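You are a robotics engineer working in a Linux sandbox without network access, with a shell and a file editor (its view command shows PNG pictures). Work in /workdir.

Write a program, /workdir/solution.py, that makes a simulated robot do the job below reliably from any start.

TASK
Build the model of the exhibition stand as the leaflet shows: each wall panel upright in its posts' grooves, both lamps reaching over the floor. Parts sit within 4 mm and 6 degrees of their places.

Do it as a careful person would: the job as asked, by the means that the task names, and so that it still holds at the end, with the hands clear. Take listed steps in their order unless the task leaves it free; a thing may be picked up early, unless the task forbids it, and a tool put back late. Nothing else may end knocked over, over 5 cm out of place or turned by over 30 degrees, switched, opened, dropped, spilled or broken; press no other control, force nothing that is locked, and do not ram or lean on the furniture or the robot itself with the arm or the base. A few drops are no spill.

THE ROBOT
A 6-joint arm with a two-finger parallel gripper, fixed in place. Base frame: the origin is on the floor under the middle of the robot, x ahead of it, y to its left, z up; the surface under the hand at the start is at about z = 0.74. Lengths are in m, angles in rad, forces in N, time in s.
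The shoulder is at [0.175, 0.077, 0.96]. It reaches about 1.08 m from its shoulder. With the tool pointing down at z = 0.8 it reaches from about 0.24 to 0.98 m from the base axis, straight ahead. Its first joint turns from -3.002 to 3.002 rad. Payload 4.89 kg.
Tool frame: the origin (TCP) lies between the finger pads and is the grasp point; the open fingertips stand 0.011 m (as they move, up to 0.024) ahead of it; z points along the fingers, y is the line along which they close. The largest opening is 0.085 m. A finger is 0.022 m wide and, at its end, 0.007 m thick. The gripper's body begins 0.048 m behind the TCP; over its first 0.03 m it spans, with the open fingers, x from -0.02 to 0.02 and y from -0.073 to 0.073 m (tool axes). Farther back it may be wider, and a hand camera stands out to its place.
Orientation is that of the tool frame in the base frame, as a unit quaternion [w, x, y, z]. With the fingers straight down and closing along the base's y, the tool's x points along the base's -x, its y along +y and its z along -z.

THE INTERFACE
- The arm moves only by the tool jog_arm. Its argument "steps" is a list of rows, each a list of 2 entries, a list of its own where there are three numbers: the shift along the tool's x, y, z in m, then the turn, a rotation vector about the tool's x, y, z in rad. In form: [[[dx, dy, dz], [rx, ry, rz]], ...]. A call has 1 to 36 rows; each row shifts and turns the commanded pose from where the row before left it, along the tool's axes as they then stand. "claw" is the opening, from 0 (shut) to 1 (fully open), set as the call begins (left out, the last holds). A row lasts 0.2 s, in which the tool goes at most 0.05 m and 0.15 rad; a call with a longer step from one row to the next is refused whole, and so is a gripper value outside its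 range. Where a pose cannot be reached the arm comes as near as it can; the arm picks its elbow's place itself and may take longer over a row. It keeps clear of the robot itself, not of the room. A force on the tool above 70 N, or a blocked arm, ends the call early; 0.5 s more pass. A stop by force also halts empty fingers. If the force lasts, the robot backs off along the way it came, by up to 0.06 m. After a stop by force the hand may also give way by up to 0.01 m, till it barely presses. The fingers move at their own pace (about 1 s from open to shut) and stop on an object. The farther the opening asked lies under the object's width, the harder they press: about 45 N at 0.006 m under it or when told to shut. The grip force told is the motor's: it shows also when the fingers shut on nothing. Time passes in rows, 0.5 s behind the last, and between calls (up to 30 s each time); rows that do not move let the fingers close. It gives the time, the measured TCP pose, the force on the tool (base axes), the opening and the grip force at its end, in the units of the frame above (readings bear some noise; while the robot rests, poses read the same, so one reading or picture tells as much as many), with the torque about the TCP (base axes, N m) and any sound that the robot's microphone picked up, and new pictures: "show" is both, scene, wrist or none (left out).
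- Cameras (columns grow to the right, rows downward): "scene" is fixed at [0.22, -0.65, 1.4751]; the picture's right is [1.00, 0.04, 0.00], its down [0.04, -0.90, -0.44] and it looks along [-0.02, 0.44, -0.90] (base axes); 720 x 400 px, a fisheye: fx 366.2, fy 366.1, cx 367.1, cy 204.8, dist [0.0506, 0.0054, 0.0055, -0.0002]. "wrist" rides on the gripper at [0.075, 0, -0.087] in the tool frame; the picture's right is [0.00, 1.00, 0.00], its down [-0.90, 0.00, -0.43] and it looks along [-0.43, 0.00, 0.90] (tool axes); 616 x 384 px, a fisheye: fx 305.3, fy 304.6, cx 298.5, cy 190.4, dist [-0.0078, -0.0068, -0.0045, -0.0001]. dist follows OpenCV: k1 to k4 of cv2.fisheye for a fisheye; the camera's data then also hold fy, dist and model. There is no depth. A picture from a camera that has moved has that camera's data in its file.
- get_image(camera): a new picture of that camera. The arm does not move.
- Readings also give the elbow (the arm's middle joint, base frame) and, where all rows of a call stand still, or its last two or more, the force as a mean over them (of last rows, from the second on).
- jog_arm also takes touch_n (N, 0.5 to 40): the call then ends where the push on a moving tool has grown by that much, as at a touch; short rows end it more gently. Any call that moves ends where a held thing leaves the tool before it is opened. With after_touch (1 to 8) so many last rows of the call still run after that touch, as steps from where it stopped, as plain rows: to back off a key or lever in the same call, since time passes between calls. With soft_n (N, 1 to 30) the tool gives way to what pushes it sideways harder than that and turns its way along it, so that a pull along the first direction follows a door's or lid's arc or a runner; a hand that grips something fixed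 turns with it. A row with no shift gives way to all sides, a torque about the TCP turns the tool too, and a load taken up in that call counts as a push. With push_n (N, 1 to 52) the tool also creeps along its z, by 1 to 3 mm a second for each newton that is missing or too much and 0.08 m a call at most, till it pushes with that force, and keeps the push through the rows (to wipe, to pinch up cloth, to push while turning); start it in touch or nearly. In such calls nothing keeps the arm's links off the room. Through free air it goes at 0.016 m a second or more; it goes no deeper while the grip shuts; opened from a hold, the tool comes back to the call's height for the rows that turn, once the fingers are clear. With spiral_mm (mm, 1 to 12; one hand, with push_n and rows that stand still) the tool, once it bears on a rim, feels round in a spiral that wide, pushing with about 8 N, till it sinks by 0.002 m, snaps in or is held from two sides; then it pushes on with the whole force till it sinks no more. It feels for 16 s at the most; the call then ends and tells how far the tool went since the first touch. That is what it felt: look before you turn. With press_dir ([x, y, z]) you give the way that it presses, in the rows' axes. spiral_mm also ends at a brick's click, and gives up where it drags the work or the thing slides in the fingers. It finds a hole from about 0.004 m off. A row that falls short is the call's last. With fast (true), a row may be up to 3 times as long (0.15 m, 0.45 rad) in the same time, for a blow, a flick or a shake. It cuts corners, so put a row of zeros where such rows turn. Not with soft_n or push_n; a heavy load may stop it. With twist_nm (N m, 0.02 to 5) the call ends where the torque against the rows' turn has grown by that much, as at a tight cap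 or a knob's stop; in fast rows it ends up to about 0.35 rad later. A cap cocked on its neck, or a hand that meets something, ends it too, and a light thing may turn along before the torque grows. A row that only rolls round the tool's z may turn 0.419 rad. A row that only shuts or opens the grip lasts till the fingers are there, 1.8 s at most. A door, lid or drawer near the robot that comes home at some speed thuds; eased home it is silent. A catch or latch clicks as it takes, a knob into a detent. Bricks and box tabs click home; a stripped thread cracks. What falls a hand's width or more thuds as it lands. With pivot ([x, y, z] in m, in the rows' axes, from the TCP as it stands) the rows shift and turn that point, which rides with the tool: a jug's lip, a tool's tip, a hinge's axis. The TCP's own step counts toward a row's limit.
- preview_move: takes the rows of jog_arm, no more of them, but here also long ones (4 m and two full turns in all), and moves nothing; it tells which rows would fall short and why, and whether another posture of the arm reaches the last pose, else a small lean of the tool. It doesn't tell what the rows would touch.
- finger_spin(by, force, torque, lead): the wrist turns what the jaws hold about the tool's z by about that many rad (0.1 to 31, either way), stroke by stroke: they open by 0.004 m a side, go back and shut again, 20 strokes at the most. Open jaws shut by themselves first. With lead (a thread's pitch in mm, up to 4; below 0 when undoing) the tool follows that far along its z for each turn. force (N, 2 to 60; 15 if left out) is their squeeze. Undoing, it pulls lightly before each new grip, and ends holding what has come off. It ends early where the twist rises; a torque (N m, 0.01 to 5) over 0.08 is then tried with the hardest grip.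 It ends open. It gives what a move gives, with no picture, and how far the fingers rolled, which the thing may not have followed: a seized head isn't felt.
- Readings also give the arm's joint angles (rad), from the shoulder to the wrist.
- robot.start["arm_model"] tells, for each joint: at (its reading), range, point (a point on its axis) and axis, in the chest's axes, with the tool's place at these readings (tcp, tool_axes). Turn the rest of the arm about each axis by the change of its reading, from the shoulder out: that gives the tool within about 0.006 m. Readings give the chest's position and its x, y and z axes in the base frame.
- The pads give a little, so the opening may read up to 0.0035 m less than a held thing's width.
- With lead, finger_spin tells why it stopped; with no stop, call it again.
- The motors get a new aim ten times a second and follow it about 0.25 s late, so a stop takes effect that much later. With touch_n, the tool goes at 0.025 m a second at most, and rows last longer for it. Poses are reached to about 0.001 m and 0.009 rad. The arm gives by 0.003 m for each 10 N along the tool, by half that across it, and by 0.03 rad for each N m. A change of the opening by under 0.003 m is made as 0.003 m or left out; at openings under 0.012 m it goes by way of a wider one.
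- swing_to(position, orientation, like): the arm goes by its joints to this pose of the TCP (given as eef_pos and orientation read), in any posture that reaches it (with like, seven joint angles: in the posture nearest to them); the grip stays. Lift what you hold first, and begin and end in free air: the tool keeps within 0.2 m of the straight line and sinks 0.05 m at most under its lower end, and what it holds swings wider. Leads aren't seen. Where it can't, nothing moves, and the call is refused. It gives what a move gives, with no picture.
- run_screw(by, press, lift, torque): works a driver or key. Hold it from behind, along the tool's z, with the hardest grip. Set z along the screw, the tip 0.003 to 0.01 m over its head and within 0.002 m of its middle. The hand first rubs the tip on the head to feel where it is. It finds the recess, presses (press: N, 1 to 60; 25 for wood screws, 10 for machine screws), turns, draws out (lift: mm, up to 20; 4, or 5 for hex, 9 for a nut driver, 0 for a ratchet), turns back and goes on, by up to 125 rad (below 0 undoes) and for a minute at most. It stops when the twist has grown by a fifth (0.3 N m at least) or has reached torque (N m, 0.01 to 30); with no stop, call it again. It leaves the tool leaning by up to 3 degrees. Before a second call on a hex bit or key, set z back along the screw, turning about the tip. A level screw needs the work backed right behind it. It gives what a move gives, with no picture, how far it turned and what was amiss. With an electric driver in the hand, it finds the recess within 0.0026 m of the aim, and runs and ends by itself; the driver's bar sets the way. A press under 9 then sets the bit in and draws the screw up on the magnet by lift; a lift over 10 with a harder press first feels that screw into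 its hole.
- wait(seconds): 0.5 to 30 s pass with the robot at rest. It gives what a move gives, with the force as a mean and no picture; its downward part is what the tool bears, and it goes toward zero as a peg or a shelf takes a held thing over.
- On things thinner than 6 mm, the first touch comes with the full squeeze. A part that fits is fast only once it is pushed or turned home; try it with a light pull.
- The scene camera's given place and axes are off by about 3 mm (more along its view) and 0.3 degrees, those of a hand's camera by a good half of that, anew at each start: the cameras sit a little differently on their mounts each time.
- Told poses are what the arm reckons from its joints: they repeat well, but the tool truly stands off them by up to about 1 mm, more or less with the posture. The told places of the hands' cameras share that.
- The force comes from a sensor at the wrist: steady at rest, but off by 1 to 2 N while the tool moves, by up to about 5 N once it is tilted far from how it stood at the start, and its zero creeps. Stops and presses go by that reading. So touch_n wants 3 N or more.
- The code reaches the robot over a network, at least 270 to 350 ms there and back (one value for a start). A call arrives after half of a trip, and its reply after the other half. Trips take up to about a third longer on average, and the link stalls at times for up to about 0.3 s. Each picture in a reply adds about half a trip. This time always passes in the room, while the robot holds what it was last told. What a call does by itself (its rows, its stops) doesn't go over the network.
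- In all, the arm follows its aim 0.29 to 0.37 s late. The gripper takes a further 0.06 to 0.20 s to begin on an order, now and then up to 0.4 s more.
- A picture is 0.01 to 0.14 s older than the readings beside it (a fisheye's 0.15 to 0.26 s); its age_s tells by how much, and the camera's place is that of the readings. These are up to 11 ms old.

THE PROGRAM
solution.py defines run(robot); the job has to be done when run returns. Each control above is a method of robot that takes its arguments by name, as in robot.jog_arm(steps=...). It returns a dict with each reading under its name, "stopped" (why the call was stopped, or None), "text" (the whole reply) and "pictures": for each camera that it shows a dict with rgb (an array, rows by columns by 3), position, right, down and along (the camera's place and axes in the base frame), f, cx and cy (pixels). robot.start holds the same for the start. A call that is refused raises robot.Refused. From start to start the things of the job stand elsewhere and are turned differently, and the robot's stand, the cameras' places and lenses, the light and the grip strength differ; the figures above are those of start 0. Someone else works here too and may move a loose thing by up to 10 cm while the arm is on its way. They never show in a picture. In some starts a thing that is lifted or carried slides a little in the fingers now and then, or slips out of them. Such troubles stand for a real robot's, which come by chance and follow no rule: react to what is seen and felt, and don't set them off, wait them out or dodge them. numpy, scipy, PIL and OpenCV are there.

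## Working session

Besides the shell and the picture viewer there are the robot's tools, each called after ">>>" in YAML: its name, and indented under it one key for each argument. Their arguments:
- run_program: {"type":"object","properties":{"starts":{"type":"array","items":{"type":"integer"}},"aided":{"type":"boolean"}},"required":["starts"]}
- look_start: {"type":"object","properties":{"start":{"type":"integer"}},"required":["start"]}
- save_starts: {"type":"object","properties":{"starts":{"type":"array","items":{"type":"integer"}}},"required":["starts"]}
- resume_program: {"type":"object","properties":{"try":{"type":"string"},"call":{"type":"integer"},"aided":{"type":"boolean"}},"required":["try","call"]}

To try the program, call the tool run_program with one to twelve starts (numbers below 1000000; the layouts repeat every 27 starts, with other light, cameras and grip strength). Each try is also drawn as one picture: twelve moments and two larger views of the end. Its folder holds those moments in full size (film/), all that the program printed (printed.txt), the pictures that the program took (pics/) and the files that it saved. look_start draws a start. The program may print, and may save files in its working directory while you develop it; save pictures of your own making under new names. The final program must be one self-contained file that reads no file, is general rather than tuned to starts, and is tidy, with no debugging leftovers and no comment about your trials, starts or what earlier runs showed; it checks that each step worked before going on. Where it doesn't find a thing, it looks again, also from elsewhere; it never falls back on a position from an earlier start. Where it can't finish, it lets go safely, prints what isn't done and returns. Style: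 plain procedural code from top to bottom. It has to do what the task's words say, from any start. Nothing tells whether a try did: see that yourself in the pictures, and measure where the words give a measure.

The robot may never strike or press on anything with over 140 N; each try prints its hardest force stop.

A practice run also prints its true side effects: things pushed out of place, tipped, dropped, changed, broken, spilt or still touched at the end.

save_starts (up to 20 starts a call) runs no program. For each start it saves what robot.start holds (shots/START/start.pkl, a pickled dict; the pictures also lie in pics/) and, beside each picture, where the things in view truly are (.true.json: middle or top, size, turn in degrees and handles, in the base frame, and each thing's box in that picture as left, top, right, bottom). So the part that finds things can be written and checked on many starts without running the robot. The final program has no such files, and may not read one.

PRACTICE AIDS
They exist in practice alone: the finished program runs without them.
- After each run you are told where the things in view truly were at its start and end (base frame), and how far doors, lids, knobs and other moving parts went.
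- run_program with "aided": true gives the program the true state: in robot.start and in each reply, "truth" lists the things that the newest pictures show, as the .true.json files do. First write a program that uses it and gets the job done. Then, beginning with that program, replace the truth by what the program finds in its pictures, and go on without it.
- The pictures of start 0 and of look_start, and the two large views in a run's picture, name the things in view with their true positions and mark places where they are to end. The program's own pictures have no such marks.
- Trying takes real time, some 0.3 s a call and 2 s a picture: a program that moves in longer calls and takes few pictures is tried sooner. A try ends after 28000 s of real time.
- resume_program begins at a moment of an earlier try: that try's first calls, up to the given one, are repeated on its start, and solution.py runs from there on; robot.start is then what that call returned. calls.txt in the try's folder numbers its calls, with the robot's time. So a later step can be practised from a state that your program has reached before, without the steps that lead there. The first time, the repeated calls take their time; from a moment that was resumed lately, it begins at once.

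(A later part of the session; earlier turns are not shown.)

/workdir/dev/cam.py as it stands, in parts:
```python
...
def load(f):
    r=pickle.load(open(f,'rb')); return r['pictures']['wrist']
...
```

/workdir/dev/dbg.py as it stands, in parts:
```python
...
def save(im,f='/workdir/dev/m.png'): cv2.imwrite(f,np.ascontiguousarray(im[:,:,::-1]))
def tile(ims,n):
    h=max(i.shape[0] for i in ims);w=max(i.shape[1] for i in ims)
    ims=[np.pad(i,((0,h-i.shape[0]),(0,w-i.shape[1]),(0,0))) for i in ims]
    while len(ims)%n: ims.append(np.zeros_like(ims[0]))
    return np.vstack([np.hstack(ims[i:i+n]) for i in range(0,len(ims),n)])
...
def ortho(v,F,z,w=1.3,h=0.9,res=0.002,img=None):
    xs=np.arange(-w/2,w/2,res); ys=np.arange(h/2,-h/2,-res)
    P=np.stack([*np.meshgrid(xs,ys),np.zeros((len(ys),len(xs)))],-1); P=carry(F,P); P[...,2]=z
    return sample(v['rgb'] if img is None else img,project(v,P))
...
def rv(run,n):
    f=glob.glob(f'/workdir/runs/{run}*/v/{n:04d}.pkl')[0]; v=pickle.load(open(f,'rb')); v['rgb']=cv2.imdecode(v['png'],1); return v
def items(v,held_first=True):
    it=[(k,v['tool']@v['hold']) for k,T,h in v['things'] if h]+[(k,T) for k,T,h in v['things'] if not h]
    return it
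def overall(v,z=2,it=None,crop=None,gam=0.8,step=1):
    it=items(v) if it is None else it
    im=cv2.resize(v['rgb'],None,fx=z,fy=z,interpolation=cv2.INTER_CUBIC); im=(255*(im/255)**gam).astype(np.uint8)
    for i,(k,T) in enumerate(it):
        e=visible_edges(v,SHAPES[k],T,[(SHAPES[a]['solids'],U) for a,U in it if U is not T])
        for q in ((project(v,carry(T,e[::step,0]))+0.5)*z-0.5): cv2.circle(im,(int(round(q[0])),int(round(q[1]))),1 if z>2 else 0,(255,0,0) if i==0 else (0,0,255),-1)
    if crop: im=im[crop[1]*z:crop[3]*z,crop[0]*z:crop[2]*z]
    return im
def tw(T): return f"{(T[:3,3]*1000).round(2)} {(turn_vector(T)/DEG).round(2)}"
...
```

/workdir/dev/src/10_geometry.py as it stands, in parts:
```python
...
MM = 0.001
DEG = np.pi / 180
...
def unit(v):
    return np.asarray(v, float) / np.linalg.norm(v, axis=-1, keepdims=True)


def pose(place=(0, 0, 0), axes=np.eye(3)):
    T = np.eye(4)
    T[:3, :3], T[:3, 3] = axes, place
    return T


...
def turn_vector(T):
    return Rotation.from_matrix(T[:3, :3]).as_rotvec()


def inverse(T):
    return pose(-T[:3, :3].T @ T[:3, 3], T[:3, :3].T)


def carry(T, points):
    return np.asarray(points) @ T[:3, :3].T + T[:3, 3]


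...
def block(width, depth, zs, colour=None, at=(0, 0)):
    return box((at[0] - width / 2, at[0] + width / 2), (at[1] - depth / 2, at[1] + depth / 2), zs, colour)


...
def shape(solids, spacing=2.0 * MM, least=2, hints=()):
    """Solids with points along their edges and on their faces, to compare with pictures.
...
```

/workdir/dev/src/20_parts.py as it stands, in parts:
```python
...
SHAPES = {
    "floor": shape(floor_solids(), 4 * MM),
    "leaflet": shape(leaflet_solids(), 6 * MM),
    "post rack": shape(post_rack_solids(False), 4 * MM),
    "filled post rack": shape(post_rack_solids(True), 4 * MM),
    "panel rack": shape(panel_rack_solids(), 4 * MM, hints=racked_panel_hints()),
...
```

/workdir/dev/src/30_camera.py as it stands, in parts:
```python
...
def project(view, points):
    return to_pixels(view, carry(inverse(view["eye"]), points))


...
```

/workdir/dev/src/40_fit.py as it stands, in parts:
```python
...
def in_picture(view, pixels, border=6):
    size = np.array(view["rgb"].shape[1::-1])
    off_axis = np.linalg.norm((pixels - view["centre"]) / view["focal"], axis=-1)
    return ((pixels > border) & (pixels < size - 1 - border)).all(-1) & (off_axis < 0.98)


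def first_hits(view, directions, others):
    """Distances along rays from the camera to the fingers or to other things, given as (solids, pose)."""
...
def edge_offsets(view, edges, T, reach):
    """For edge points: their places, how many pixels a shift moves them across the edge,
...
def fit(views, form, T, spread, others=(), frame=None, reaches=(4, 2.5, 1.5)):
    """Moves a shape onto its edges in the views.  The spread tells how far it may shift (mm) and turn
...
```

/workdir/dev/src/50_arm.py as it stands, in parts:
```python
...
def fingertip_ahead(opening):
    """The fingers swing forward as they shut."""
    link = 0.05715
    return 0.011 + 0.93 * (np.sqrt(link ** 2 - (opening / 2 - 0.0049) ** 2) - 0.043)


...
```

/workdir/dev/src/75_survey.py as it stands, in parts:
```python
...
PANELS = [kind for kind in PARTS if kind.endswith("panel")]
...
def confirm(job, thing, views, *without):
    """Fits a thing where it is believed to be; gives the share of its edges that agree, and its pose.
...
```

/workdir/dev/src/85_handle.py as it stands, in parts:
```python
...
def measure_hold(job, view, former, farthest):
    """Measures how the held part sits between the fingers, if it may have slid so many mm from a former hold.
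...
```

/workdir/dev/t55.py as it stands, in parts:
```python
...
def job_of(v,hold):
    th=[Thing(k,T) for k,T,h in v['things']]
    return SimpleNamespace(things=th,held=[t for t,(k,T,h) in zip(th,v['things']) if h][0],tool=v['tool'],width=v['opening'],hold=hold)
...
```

View /workdir/dev/m.png

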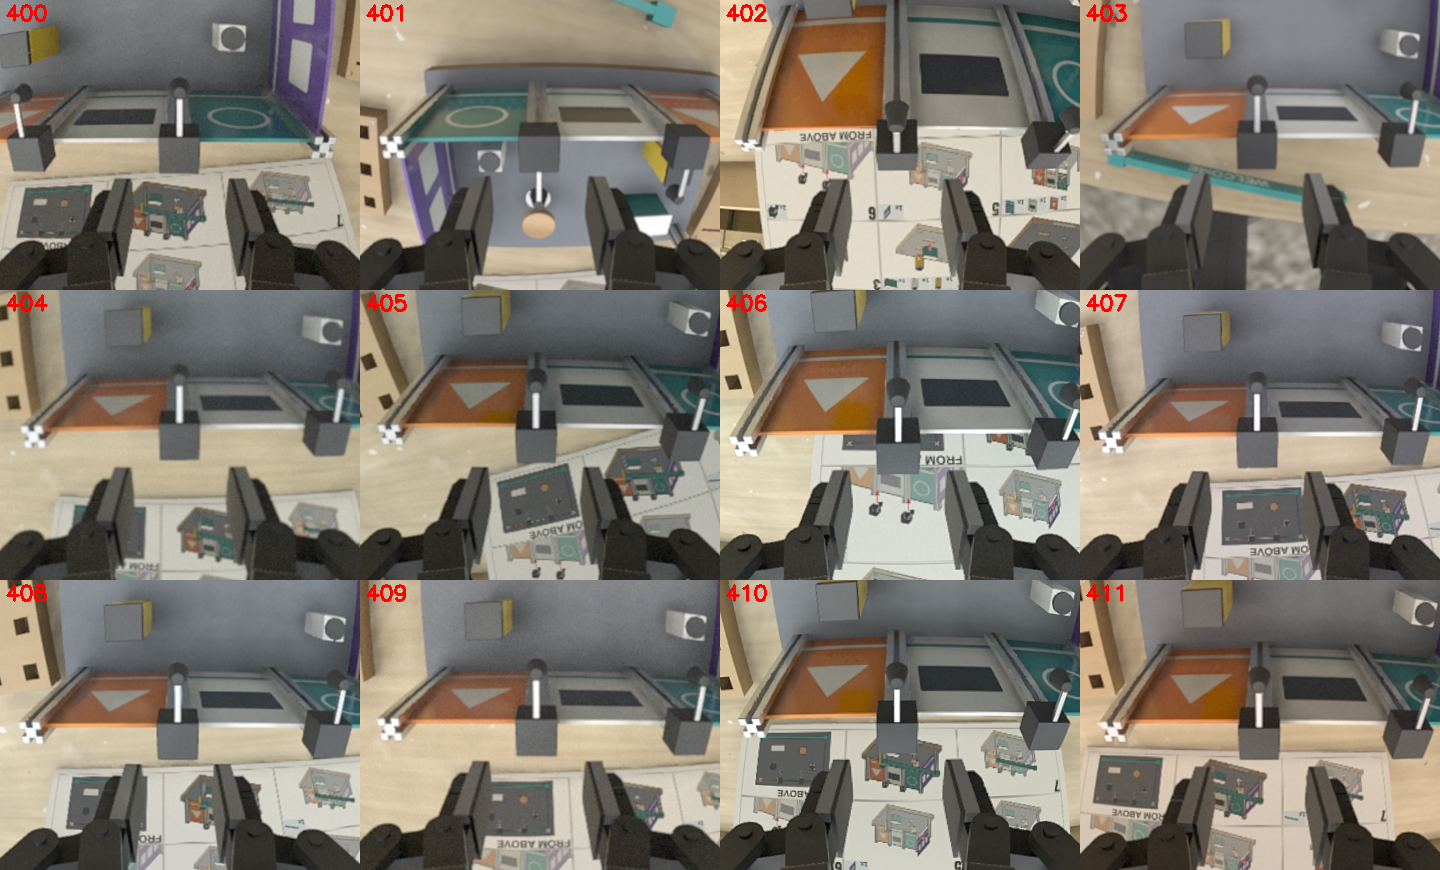

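```bash
cd /workdir/dev; grep -n -E "^(36[3-6]) " /workdir/runs/036_start407/calls.txt | cut -c1-420; sed -n 1,3p /workdir/runs/036_start407/calls.txt | cut -c1-300; awk '$1>=76 && $1<=84' /workdir/runs/036_start404/jogs.txt; python3 - <<'E'
from dbg import *
ims=[]
for run,n in (('036_start404',83),('036_start404',92),('036_start404',204),('036_start401',65)):
    try: v=rv(run,n)
    except Exception as e: print(e); continue
    ims.append(overall(v,3,crop=(200,130,400,330)))
save(tile(ims,2))
E
awk -F'[][]' '$2>=55 && $2<=84' /workdir/runs/036_start401/log.txt | cut -c1-150 | grep -v steer
```

```text
363:363 1094.7 s jog_arm
364:364 1098.2 s jog_arm
365:365 1100.7 s jog_arm
366:366 1103.7 s jog_arm
1 1.6 s jog_arm
2 4.6 s jog_arm
3 8.5 s jog_arm
76 23 {'show': 'wrist', 'claw': 0.611764705882353} [0.6783, 0.3921, 0.8487] [0.8, 0.5, -0.4] [-0.06, 0.1, 0.03] 0.0522 
77 1 {} [0.6768, 0.3926, 0.843] [-0.2, 0.5, -0.6] [-0.06, -0.03, 0.0] 0.0522 
78 12 {'touch_n': 5} [0.6766, 0.3927, 0.7979] [0.4, 0.5, -0.7] [-0.08, 0.05, 0.01] 0.0522 
79 1 {'claw': 0} [0.6766, 0.3927, 0.7981] [0.5, 0.7, -0.5] [-0.12, 0.07, 0.02] 0.0336 
80 2 {} [0.6764, 0.3925, 0.8077] [0.4, 0.9, -1.5] [-0.13, 0.05, 0.01] 0.0336 
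81 26 {} [0.3724, 0.6447, 0.8858] [0.5, 0.5, -0.4] [-0.06, 0.06, 0.02] 0.0333 
82 11 {'touch_n': 5} [0.3723, 0.6449, 0.8458] [0.3, 0.5, -0.5] [-0.07, 0.04, 0.02] 0.0333 
83 4 {'show': 'wrist'} [0.3724, 0.645, 0.8461] [0.1, 0.4, -0.5] [-0.05, 0.01, 0.02] 0.0333 
84 3 {'touch_n': 5} [0.3721, 0.6434, 0.835] [0.1, 0.8, -0.6] [-0.11, 0.0, 0.02] 0.0333 
list index out of range
[58]   POKE table False [-0.15  0.25  5.04] [0.19 0.74 0.23] [0.5, 0.0, 1.0]
[61]   hold 0.82 [ 0.1  -0.   -0.08] [0.   0.02 0.  ]
[61]   floor True 0.96 [ 0.45 -0.36 -0.11] [ 0.03  0.02 -0.02]
[66]   POKE table False [0.14 0.54 4.73] [-0.32  0.34  0.15] [0.9, 0.1, 0.5]
[69]   hold 0.81 [-0.03 -0.01  0.05] [-0.01 -0.07 -0.  ]
[69]   floor True 0.96 [-0.06 -0.21  0.21] [-0.01 -0.04  0.01]
[75]   POKE table False [-0.89  0.33  4.98] [-0.45 -0.25  0.14] [0.1, 0.4, 0.1]
[78]   hold 0.82 [-0.12  0.04  0.06] [ 0.01  0.25 -0.  ]
[78]   floor True 0.94 [-0.09  0.27  0.3 ] [ 0.05  0.03 -0.02]
[83]   POKE table True [ 0.71  0.22 -1.08] [-0.05  0.12  0.16] [0.3, 0.0, 0.5]
```

View /workdir/dev/m.png

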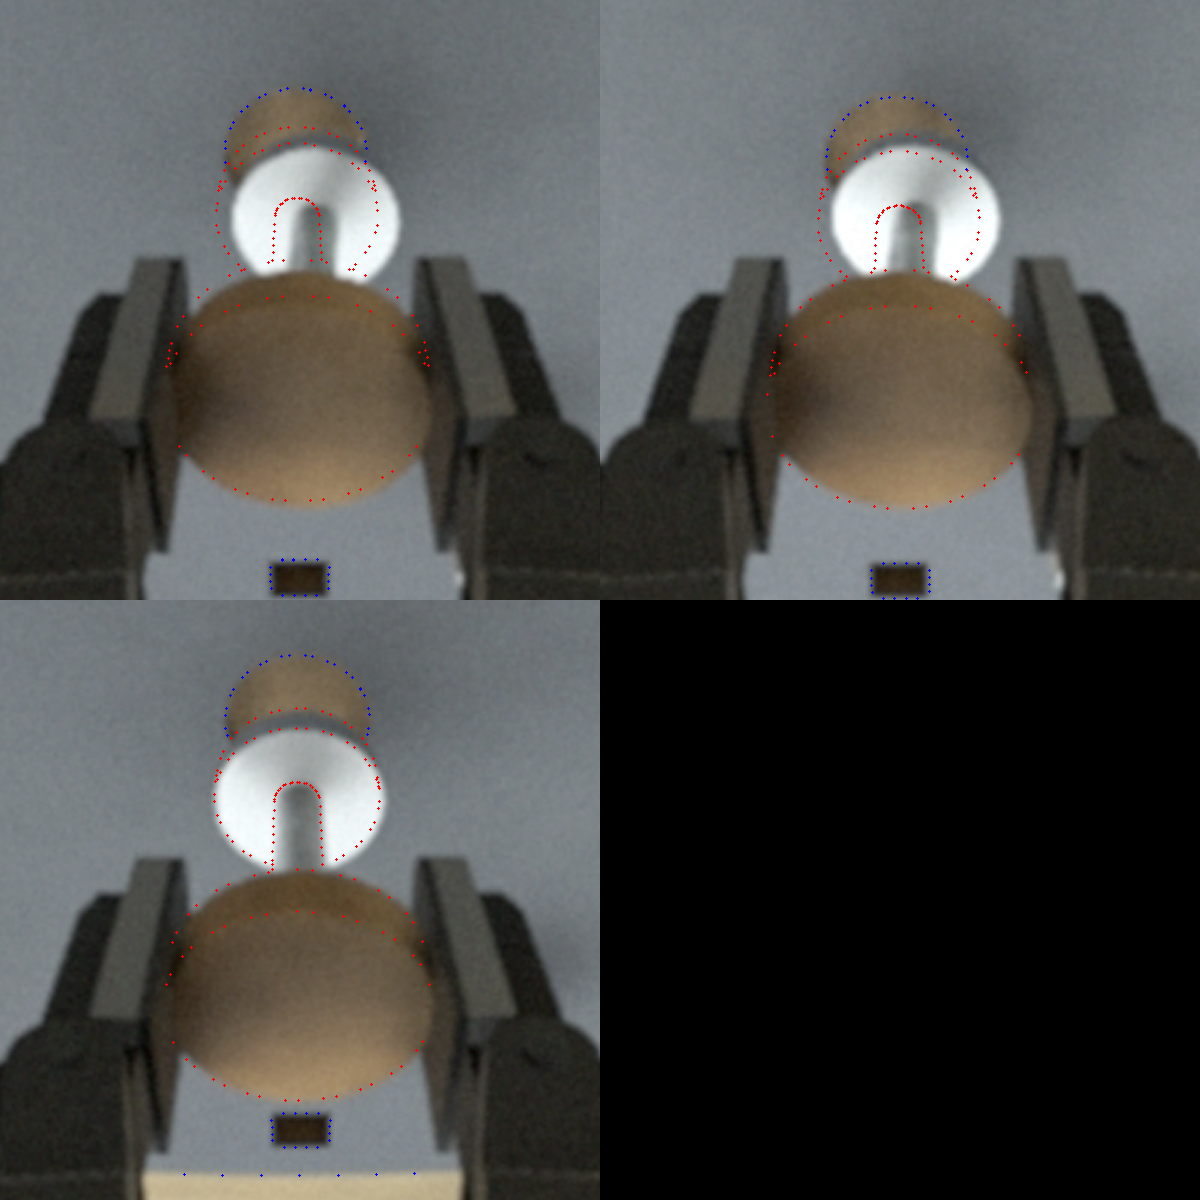

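```bash
cd /workdir/dev; cat wd.py t59.py | head -80; cat t70.py | head -40; python3 - <<'E'
from dbg import *
import re
L=open('/workdir/runs/036_start404/log.txt').read()
form=SHAPES['table']
for n in re.findall(r'\[(\d+)\]   hold 0\.[23]',L):
    v=rv('036_start404',int(n)); T=v['tool']@v['hold']; others=[(SHAPES[k]['solids'],U) for k,U,h in v['things'] if not h]
    pinch=v['tool']@pose(Z*(fingertip_ahead(v['opening'])-0.008))
    o=[]
    for reaches in ((12,8,4,2.5,1.5),(8,6,4,2.5,1.5)):
        U,a,c=fit([v],form,T,(1,0.5,1,3,3,0.1),others,pinch,reaches); o.append(f'{a:.2f} {tw(inverse(pinch)@U@inverse(T)@pinch)}')
    print(n,*o)
E
```

```text
from dbg import *
import dbg,time
dbg.robot_allows=lambda *a:True
def world(s):
    th,arm,level,gain=pickle.load(open(f'/workdir/dev/cache/world_{s}.pkl','rb'))
    job=SimpleNamespace(arm=arm,level=level,held=None,things=[Thing(k,T) for k,T in th],gain=gain,chance=np.random.default_rng(0),bad_grasps=[],floor_drawn=False,bench=pickle.load(open(f'/workdir/dev/cache/bench_{s}.pkl','rb')))
    job.floor=job.things[0]
    b=bearing_of(job,job.floor.pose[:3,3])[1]
    job.aim=job.tool=upright_tool(polar(job,0.5,b,1.15),b); job.width=.085
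    return job
import os
LAY=[s for s in range(27) if os.path.exists(f'/workdir/dev/cache/world_{s}.pkl')]
def tilt_of(g): return round(float(np.arcsin(np.clip(g.tool[2,0],-1,1))/DEG))

LOG=[]
def _take(job,plan): job.hold=inverse(plan.grasp.tool); job.held=plan.part; job.plan=plan; job.bad_grasps.append(np.eye(4))
def _set_down(job,goal):
    LOG.append(f'ASIDE:{job.held.kind[:4]}{job.plan.cost:.1f}'); job.held.pose=goal; job.held=None
def _build_in(job,plan,place):
    if plan.cost>3: LOG.append(f'{plan.part.kind[:3]}{plan.cost:.1f}/{tilt_of(plan.grasp)}')
    plan.part.seat=place@plan.spin; settle_parts(job)
def _draw(job,shift):
    c,g=min(hook_grips(job,shift),key=lambda p:p[0]); left=[t.kind for t in in_floors_way(job,shift)]
    LOG.append(f'DRAW{np.linalg.norm(shift)*1e3:.0f}({c:.1f}){left or ""}'); set_floor(job,moved(job.floor.pose,shift)); job.floor_drawn=True
    if hasattr(job,'hook'): job.hook(job)
dbg.take,dbg.set_down,dbg.build_in,dbg.draw_floor=_take,_set_down,_build_in,_draw
def dry(job):
    LOG.clear(); t=time.time()
    for k in range(35):
        if not open_tasks(job): break
        try: do_next(job)
        except Trouble as e: LOG.append('TROUBLE '+str(e)); break
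    return ' '.join(LOG)+f' left {len(open_tasks(job))} {time.time()-t:.0f}s'
from wd import *
import collections
def stage(s,kind):
    job=world(s); job.floor_drawn=True
    for k,place in open_tasks(job):
        if k==kind and (kind!='post' or len(spare(job,'post'))==1): break
        p=spare(job,k)[0]; p.seat=place
    settle_parts(job); return job,spare(job,kind)[0]
def drop(job,part,rng,rest):
    for _ in range(999):
        c=job.floor.pose[:3,3]+np.r_[rng.uniform(-.3,.3,2),0]; on=rng.random()<.25
        T=flat_pose(c[0],c[1],job.level+on*.028,rng.uniform(-np.pi,np.pi))@rest
        if bearing_of(job,c)[0]>bearing_of(job,job.floor.pose[:3,3])[0]+.1: continue
        L=np.abs((inverse(job.floor.pose)@T@pose(middle_of(SHAPES[part.kind])))[:2,3])
        if on and (L[0]>.14 or L[1]>.1): continue
        if on_bench(job,part.kind,[T])[0] and gaps_round(part.kind,[T],obstacles_but(job,part,*([job.floor] if on else []))[1:])[0]>.002:
            if part.kind=="post": T=max(T,T @ turned_about(middle_of(SHAPES["post"]), X * np.pi),key=lambda U:bearing_of(job,U[:3,3])[0])
            part.pose=T; return on
if __name__=='__main__':
  rng=np.random.default_rng(1)
  for kind,ri in [a.split(':') for a in sys.argv[2:]]:
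    res=[]
    for s in LAY[::int(sys.argv[1])]:
        job,part=stage(s,kind); on=drop(job,part,rng,rests_of(kind)[int(ri)]); LOG.clear(); t=time.time()
        try:
            for k in range(5):
                if part.seat is None: do_next(job)
        except Trouble as e: LOG.append('NO')
        res.append(part.seat is not None); print(s,kind,ri,'F' if on else '',*LOG,round(time.time()-t),end=' | ',flush=True)
    print('\n',kind,ri,sum(res),len(res))
"""hold measure on all held views of runs: from the first hold; compare with logged result and truth"""
from dbg import *
from t55 import job_of
import re
NAME={v:k for k,v in KIND.items()}
n=0
for run in sorted(sum((glob.glob(f'/workdir/runs/{p}') for p in sys.argv[2:]),[]))[int(sys.argv[1])::2]:
    first=None; prev=None; fs=sorted(glob.glob(run+'/v/*.pkl')); V=[pickle.load(open(f,'rb')) for f in fs]
    jogs={int(l.split()[0]):l for l in open(run+'/jogs.txt')}
    for i,v in enumerate(V):
        h=[k for k,T,h in v['things'] if h]
        if not h: first=None; continue
        c=v['calls']
        if first is None: first=v['hold']; count=0
        count+=1
        if count>8 or not v['truth']: continue
        v['rgb']=cv2.imdecode(v['png'],1); k=h[0]
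        entry=k in PANELS and "'touch_n': 4" in jogs.get(c-1,'')
        j=job_of(v,last if count>1 else first)
        a=measure_hold(j,v,*((last,3) if entry else (first,45))); last=j.hold
        T=j.tool@j.hold; mid=carry(T,middle_of(SHAPES[k]))
        ts=[t for t in v['truth'] if t['name']==NAME[k]]
        if ts:
            t=min(ts,key=lambda t:np.linalg.norm(t['centre']-mid)); e=(mid-t['centre'])/MM; tilt=np.degrees(np.arccos(min(T[2,2],1))); n+=1
            if np.linalg.norm(e)<60 and (np.linalg.norm(e)>2.3 or abs(tilt-t['tilt'])>1.2): print(run[-12:],c,k,'entry'*entry,round(a,2),e.round(1),round(tilt,1),t['tilt'],flush=True)
        v.pop('rgb'); v.pop('slopes',0)
print(n)
83 0.74 [-1.06  0.91 -0.3 ] [-3.72  0.2  -0.  ] 0.74 [-1.08  0.91 -0.29] [-3.72  0.21 -0.  ]
92 0.74 [0.17 0.51 0.05] [-3.94  1.07 -0.  ] 0.74 [0.16 0.51 0.05] [-3.94  1.07 -0.  ]
98 0.71 [-0.5  -0.    0.38] [-3.94  0.97 -0.  ] 0.72 [-0.51  0.    0.38] [-3.93  0.98 -0.  ]
107 0.74 [-0.19  0.09  0.19] [-3.81  1.1  -0.  ] 0.74 [-0.19  0.09  0.19] [-3.81  1.1  -0.  ]
116 0.77 [-0.04  0.31  0.21] [-3.96  1.06 -0.  ] 0.77 [-0.04  0.31  0.21] [-3.96  1.05 -0.  ]
125 0.73 [-0.74  0.05  0.6 ] [-3.76  1.1  -0.  ] 0.73 [-0.73  0.05  0.59] [-3.75  1.1  -0.  ]
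133 0.73 [-0.01  0.13 -0.02] [-3.91  1.69 -0.  ] 0.73 [-0.01  0.13 -0.02] [-3.91  1.69 -0.  ]
141 0.70 [ 0.06  0.19 -0.19] [-3.79  2.35 -0.  ] 0.70 [ 0.06  0.19 -0.19] [-3.79  2.35 -0.  ]
149 0.68 [-0.32  0.12  0.22] [-3.64  2.65 -0.  ] 0.68 [-0.32  0.13  0.22] [-3.63  2.65 -0.  ]
156 0.70 [-0.24  0.12  0.21] [-3.85  2.17 -0.  ] 0.70 [-0.24  0.12  0.21] [-3.85  2.17 -0.  ]
163 0.71 [-0.08  0.04 -0.11] [-3.78  1.62 -0.  ] 0.71 [-0.08  0.04 -0.11] [-3.78  1.61 -0.  ]
170 0.72 [ 0.48  0.14 -0.54] [-3.83  3.72 -0.  ] 0.72 [ 0.48  0.14 -0.54] [-3.83  3.72 -0.  ]
176 0.68 [ 0.13  0.15 -0.24] [-3.6   4.64 -0.  ] 0.67 [ 0.13  0.15 -0.24] [-3.6   4.63 -0.  ]
182 0.72 [ 0.77  0.58 -0.51] [-3.81  2.57 -0.  ] 0.71 [ 0.77  0.58 -0.51] [-3.81  2.57 -0.  ]
190 0.67 [ 0.3   0.13 -0.48] [-3.4  5.5  0. ] 0.68 [ 0.31  0.12 -0.48] [-3.41  5.48  0.  ]
```

```bash
cd /workdir/dev; cat > t99.py <<'E'
from dbg import *
for run in sorted(glob.glob('/workdir/runs/036*')+glob.glob('/workdir/runs/034*')+glob.glob('/workdir/runs/035*'))[int(sys.argv[1])::2]:
    fs=sorted(glob.glob(run+'/v/*.pkl')); V=[pickle.load(open(f,'rb')) for f in fs]; prev=None
    # the hold stored with a view is the one before measuring; the next held view's hold is the result
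    for v,w in zip(V,V[1:]):
        h=[k for k,T,h in v['things'] if h]
        if not h or w['hold'] is None: continue
        if prev and prev[0]==h[0] and prev[1]>v['calls']-10: prev=(h[0],v['calls']); continue
        prev=(h[0],v['calls'])
        v['rgb']=cv2.imdecode(v['png'],1); form=SHAPES[h[0]]; T=v['tool']@w['hold']; others=[(SHAPES[k]['solids'],U) for k,U,hh in v['things'] if not hh]
        pinch=v['tool']@pose(Z*(fingertip_ahead(v['opening'])-0.008))
        a0=fit([v],form,T,(0.01,)*6,others,pinch,(1.5,))[1]
        U,a,c=fit([v],form,T,(1,0.5,1,3,3,0.1),others,pinch,(8,6,4,2.5,1.5))
        if a>a0+0.07: print(run[-3:],v['calls'],h[0],f'{a0:.2f} {a:.2f}',tw(inverse(pinch)@U@inverse(T)@pinch),flush=True)
        v.pop('rgb'); v.pop('slopes',0)
E
export OMP_NUM_THREADS=1; (python3 t99.py 0 > /tmp/a0 2>&1 & python3 t99.py 1 > /tmp/a1 2>&1; wait); cat /tmp/a0 /tmp/a1 | sort -k3
```

```text
407 113 counter 0.81 0.89 [-0.02  0.08  0.03] [ 0.3   0.03 -0.01]
409 313 lamp 0.59 0.71 [-0.47 -0.01  0.7 ] [-0.38 -2.44 -0.01]
404 441 lamp 0.68 0.77 [-0.74  0.01  1.  ] [-0.04 -2.01  0.01]
350 473 lamp 0.68 0.83 [-0.5  -0.3   0.44] [-2.2   0.09  0.  ]
344 302 lamp 0.75 0.82 [ 0.01  0.   -0.64] [-0.01  1.02 -0.  ]
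343 27 plinth 0.65 0.72 [ 0.07 -0.32 -0.12] [ 0.86 -0.1   0.  ]
348 28 plinth 0.70 0.82 [-0.41 -0.    1.04] [ 0.32  1.55 -0.  ]
404 83 table 0.30 0.74 [ 0.22  0.63 -0.04] [-3.71  0.26 -0.  ]
353 233 table 0.37 0.69 [-1.    0.81  1.76] [ 4.05  3.84 -0.01]
353 123 table 0.57 0.79 [-0.21  1.34  0.37] [ 2.91  0.42 -0.02]
```

```bash
cd /workdir/dev; cat > t100.py <<'E'
from dbg import *
import collections
out=collections.defaultdict(list)
for f in sorted(glob.glob('/workdir/runs/036*/v/0[23]*.pkl')):
    v=pickle.load(open(f,'rb'))
    for k,T,h in v['things']:
        if k in PANELS and not h and T[2,3]>0.76:
            e=carry(inverse(T),v['eye'][:3,3]); s=np.sign(e[1]); d=unit(e-Z*0.021)
            if abs(d[1])<0.35: continue
            if 'rgb' not in v: v['rgb']=cv2.imdecode(v['png'],1)
            others=[(SHAPES[a]['solids'],v['tool']@v['hold'] if hh else U) for a,U,hh in v['things'] if U is not T]
            for name,z in (('low',18),('high',24),('foot',0)):
                E=np.array([[[x,s*.0015,z*MM],X,s*Y,s*Y] for x in np.linspace(-.03,.03,9)])
                P=carry(T,E[:,0]); sight=P-v['eye'][:3,3]
                ok=in_picture(v,project(v,P))&(first_hits(v,unit(sight),others)>np.linalg.norm(sight,axis=1)-.001)
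                if ok.sum()<5: continue
                p,lev,off,st=edge_offsets(v,E[ok],T,2.5)
                if np.median(st)>4: out[k,name].append(np.median(off/(lev@T[:3,2]))/MM+z)
for k in sorted(out): print(k,len(out[k]),np.percentile(out[k],(20,50,80)).round(2))
E
OMP_NUM_THREADS=1 python3 t100.py; python3 -c "
import json,glob
d=json.load(open(glob.glob('/workdir/shots/0/pics/*scene*.true.json')[0]))
for t in (d if isinstance(d,list) else d.get('things',d)):
    if 'panel' in t['name'] or 'beam' in t['name']: print(t)
"
```

```text
('orange panel', 'foot') 77 [-0.45  0.64  1.69]
('orange panel', 'high') 85 [23.8  24.57 25.39]
('orange panel', 'low') 82 [16.24 17.4  18.5 ]
('purple panel', 'foot') 40 [-0.56  0.17  1.09]
('purple panel', 'high') 41 [23.62 24.04 24.84]
('purple panel', 'low') 41 [16.32 17.07 17.96]
('teal panel', 'foot') 71 [-0.18  0.43  1.51]
('teal panel', 'high') 66 [23.74 24.55 25.27]
('teal panel', 'low') 68 [16.19 17.28 18.02]
('white panel', 'foot') 73 [-0.04  1.03  1.85]
('white panel', 'high') 85 [23.55 24.22 25.02]
('white panel', 'low') 85 [16.65 17.73 18.59]
{'name': 'white wall panel', 'centre': [0.553, -0.1, 0.804], 'size': [0.083, 0.003, 0.12], 'yaw': -135.0, 'tilt': 2, 'foot_top_z': [0.744, 0.864], 'box': [501, 103, 534, 145]}
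{'name': 'orange wall panel', 'centre': [0.595, -0.143, 0.804], 'size': [0.083, 0.003, 0.12], 'yaw': -135.0, 'tilt': 2, 'foot_top_z': [0.744, 0.864], 'box': [516, 117, 554, 164]}
{'name': 'teal wall panel', 'centre': [0.638, -0.185, 0.804], 'size': [0.083, 0.003, 0.12], 'yaw': -135.0, 'tilt': 2, 'foot_top_z': [0.744, 0.864], 'box': [535, 135, 574, 180]}
{'name': 'purple wall panel', 'centre': [0.678, -0.225, 0.804], 'size': [0.175, 0.003, 0.12], 'yaw': -135.0, 'tilt': 2, 'foot_top_z': [0.744, 0.864], 'box': [543, 138, 599, 208]}
{'name': 'fascia beam', 'centre': [0.231, -0.306, 0.751], 'size': [0.299, 0.023, 0.022], 'yaw': -131.0, 'tilt': 0, 'foot_top_z': [0.74, 0.762], 'box': [326, 163, 425, 260]}
```

```bash
cd /workdir/dev; cat t55.py | head -12; cat > t101.py <<'E'
"""plain against striped panel shapes on logged views"""
from dbg import *
from t55 import job_of
import dbg,collections,re
plain={k:SHAPES[k] for k in PANELS}
def striped(w,c,s): return shape([block(w,3,(0,120),c),block(w-8,3.08,(16.8,24),s)],least=6)
S={'teal panel':striped(83,'jade','white'),'white panel':striped(83,'white','jade'),'orange panel':striped(83,'orange','white'),'purple panel':striped(175,'purple','white')}
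res=collections.defaultdict(list)
for run in sorted(glob.glob('/workdir/runs/036*'))[int(sys.argv[1])::2]:
    L=open(run+'/log.txt').read(); name=run.split('/')[-1]
    for n,what in re.findall(r'\[(\d+)\]   (confirm \w+ panel 1|hold)',L):
        v=rv(name,int(n)); h=[k for k,T,h in v['things'] if h]
        if what=='hold' and (not h or h[0] not in PANELS): continue
        o=[]
        for forms in (plain,S):
            SHAPES.update(forms); j=job_of(v,v['hold'])
            if what=='hold': a=measure_hold(j,v,j.hold,45); o.append((a,j.tool@j.hold)); key='hold'
            else:
                t=[t for t in j.things if t.kind==what[8:-2]][0]; t.seat=np.eye(4) if t.pose[2,3]>0.76 else None; o.append(confirm(j,t,[v])); key='rack' if t.seat is None else 'seated'
        d=inverse(o[0][1])@o[1][1]
        res[key].append([o[0][0],o[1][0],*np.abs(d[:3,3]/MM),np.linalg.norm(turn_vector(d))/DEG])
for k,r in res.items(): print(k,len(r),'\n',np.percentile(r,(0,10,50,90,100),axis=0).round(2))
E
export OMP_NUM_THREADS=1; (python3 t101.py 0 > /tmp/a0 2>&1 & python3 t101.py 1 > /tmp/a1 2>&1; wait); cat /tmp/a0 /tmp/a1
```

```text
from dbg import *
import dbg,time,collections
old={}
for f in sorted(glob.glob('/workdir/dev/src_bak_024/*.py')): exec(compile(open(f).read(),f,'exec'),old)
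def held_views(pats):
    for pat in pats:
      prev=None
      for f in sorted(glob.glob(f'/workdir/runs/{pat}/v/*.pkl')):
        v=pickle.load(open(f,'rb')); h=[k for k,T,h in v['things'] if h]
        if h and not prev:
            v['rgb']=cv2.imdecode(v['png'],1); v['name']=f.split('/')[-3]+':'+f[-8:-4]; yield v,h[0]
        prev=h
Traceback (most recent call last):
  File "/workdir/dev/t101.py", line 16, in <module>
    SHAPES.update(forms); j=job_of(v,v['hold'])
                            ~~~~~~^^^^^^^^^^^^^
  File "/workdir/dev/t55.py", line 15, in job_of
    return SimpleNamespace(things=th,held=[t for t,(k,T,h) in zip(th,v['things']) if h][0],tool=v['tool'],width=v['opening'],hold=hold)
                                          ~~~~~~~~~~~~~~~~~~~~~~~~~~~~~~~~~~~~~~~~~~~~~^^^
IndexError: list index out of range
Traceback (most recent call last):
  File "/workdir/dev/t101.py", line 16, in <module>
    SHAPES.update(forms); j=job_of(v,v['hold'])
                            ~~~~~~^^^^^^^^^^^^^
  File "/workdir/dev/t55.py", line 15, in job_of
    return SimpleNamespace(things=th,held=[t for t,(k,T,h) in zip(th,v['things']) if h][0],tool=v['tool'],width=v['opening'],hold=hold)
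                                          ~~~~~~~~~~~~~~~~~~~~~~~~~~~~~~~~~~~~~~~~~~~~~^^^
IndexError: list index out of range
```

```bash
cd /workdir/dev; sed -i "s/if h\]\[0\],tool/if h][:1] and [t for t,(k,T,h) in zip(th,v['things']) if h][0] or None,tool/" t55.py; export OMP_NUM_THREADS=1; (python3 t101.py 0 > /tmp/a0 2>&1 & python3 t101.py 1 > /tmp/a1 2>&1; wait); cat /tmp/a0 /tmp/a1
```

```text
rack 24 
 [[0.82 0.68 0.   0.   0.   0.  ]
 [0.83 0.81 0.   0.02 0.01 0.02]
 [0.91 0.92 0.02 0.17 0.01 0.1 ]
 [0.94 0.95 0.16 0.62 0.09 0.32]
 [0.95 0.96 0.27 2.93 0.18 1.44]]
hold 50 
 [[0.73 0.76 0.   0.   0.   0.  ]
 [0.81 0.82 0.   0.   0.   0.  ]
 [0.9  0.89 0.   0.04 0.01 0.02]
 [0.94 0.95 0.16 0.12 0.06 0.14]
 [0.95 0.95 1.76 0.25 0.63 0.73]]
seated 26 
 [[0.65 0.65 0.   0.   0.   0.  ]
 [0.76 0.77 0.   0.   0.   0.  ]
 [0.86 0.85 0.   0.   0.   0.  ]
 [0.9  0.9  0.01 0.2  0.   0.13]
 [0.9  0.9  0.04 0.46 0.04 0.23]]
rack 24 
 [[0.77 0.79 0.   0.   0.   0.  ]
 [0.82 0.85 0.   0.05 0.   0.03]
 [0.91 0.93 0.02 0.27 0.01 0.13]
 [0.94 0.95 0.16 0.76 0.08 0.4 ]
 [0.95 0.96 0.44 1.88 0.23 0.91]]
hold 48 
 [[0.8  0.82 0.   0.   0.   0.  ]
 [0.83 0.85 0.   0.   0.   0.  ]
 [0.9  0.91 0.   0.04 0.01 0.03]
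 [0.93 0.94 0.02 0.14 0.03 0.08]
 [0.95 0.95 0.11 0.19 0.05 0.1 ]]
seated 24 
 [[0.63 0.63 0.   0.   0.   0.  ]
 [0.76 0.76 0.   0.   0.   0.  ]
 [0.86 0.86 0.   0.   0.   0.  ]
 [0.9  0.91 0.01 0.64 0.01 0.3 ]
 [0.94 0.96 0.01 1.   0.02 0.47]]
```

```bash
cd /workdir/dev; python3 - <<'E'
from dbg import *
ims=[]
for run in ('036_start400','036_start405','036_start408'):
    best=None
    for f in sorted(glob.glob(f'/workdir/runs/{run}/v/0[23]*.pkl')):
        v=pickle.load(open(f,'rb')); R=[T for k,T,h in v['things'] if k=='panel rack'][0]
        n=sum(k in PANELS and T[2,3]<0.76 for k,T,h in v['things'])
        c=in_picture(dict(v,rgb=np.zeros((384,616,3))),project(v,carry(R,SHAPES['panel rack']['edges'][:,0]))).mean()-0.3*n
        if best is None or c>best[0]: best=(c,v,R)
    c,v,R=best; v['rgb']=cv2.imdecode(v['png'],1)
    im=ortho(v,R,R[2,3]+0.022,0.23,0.25,0.0005).astype(np.uint8).copy()
    for p in SHAPES['panel rack']['edges'][:,0]:
        if p[2]>0.0219: cv2.circle(im,(int(round((p[0]+.115)/.0005)),int(round((.125-p[1])/.0005))),1,(255,0,0),-1)
    ims.append(im)
save(tile(ims,3))
E
```

```text
(no output)
```

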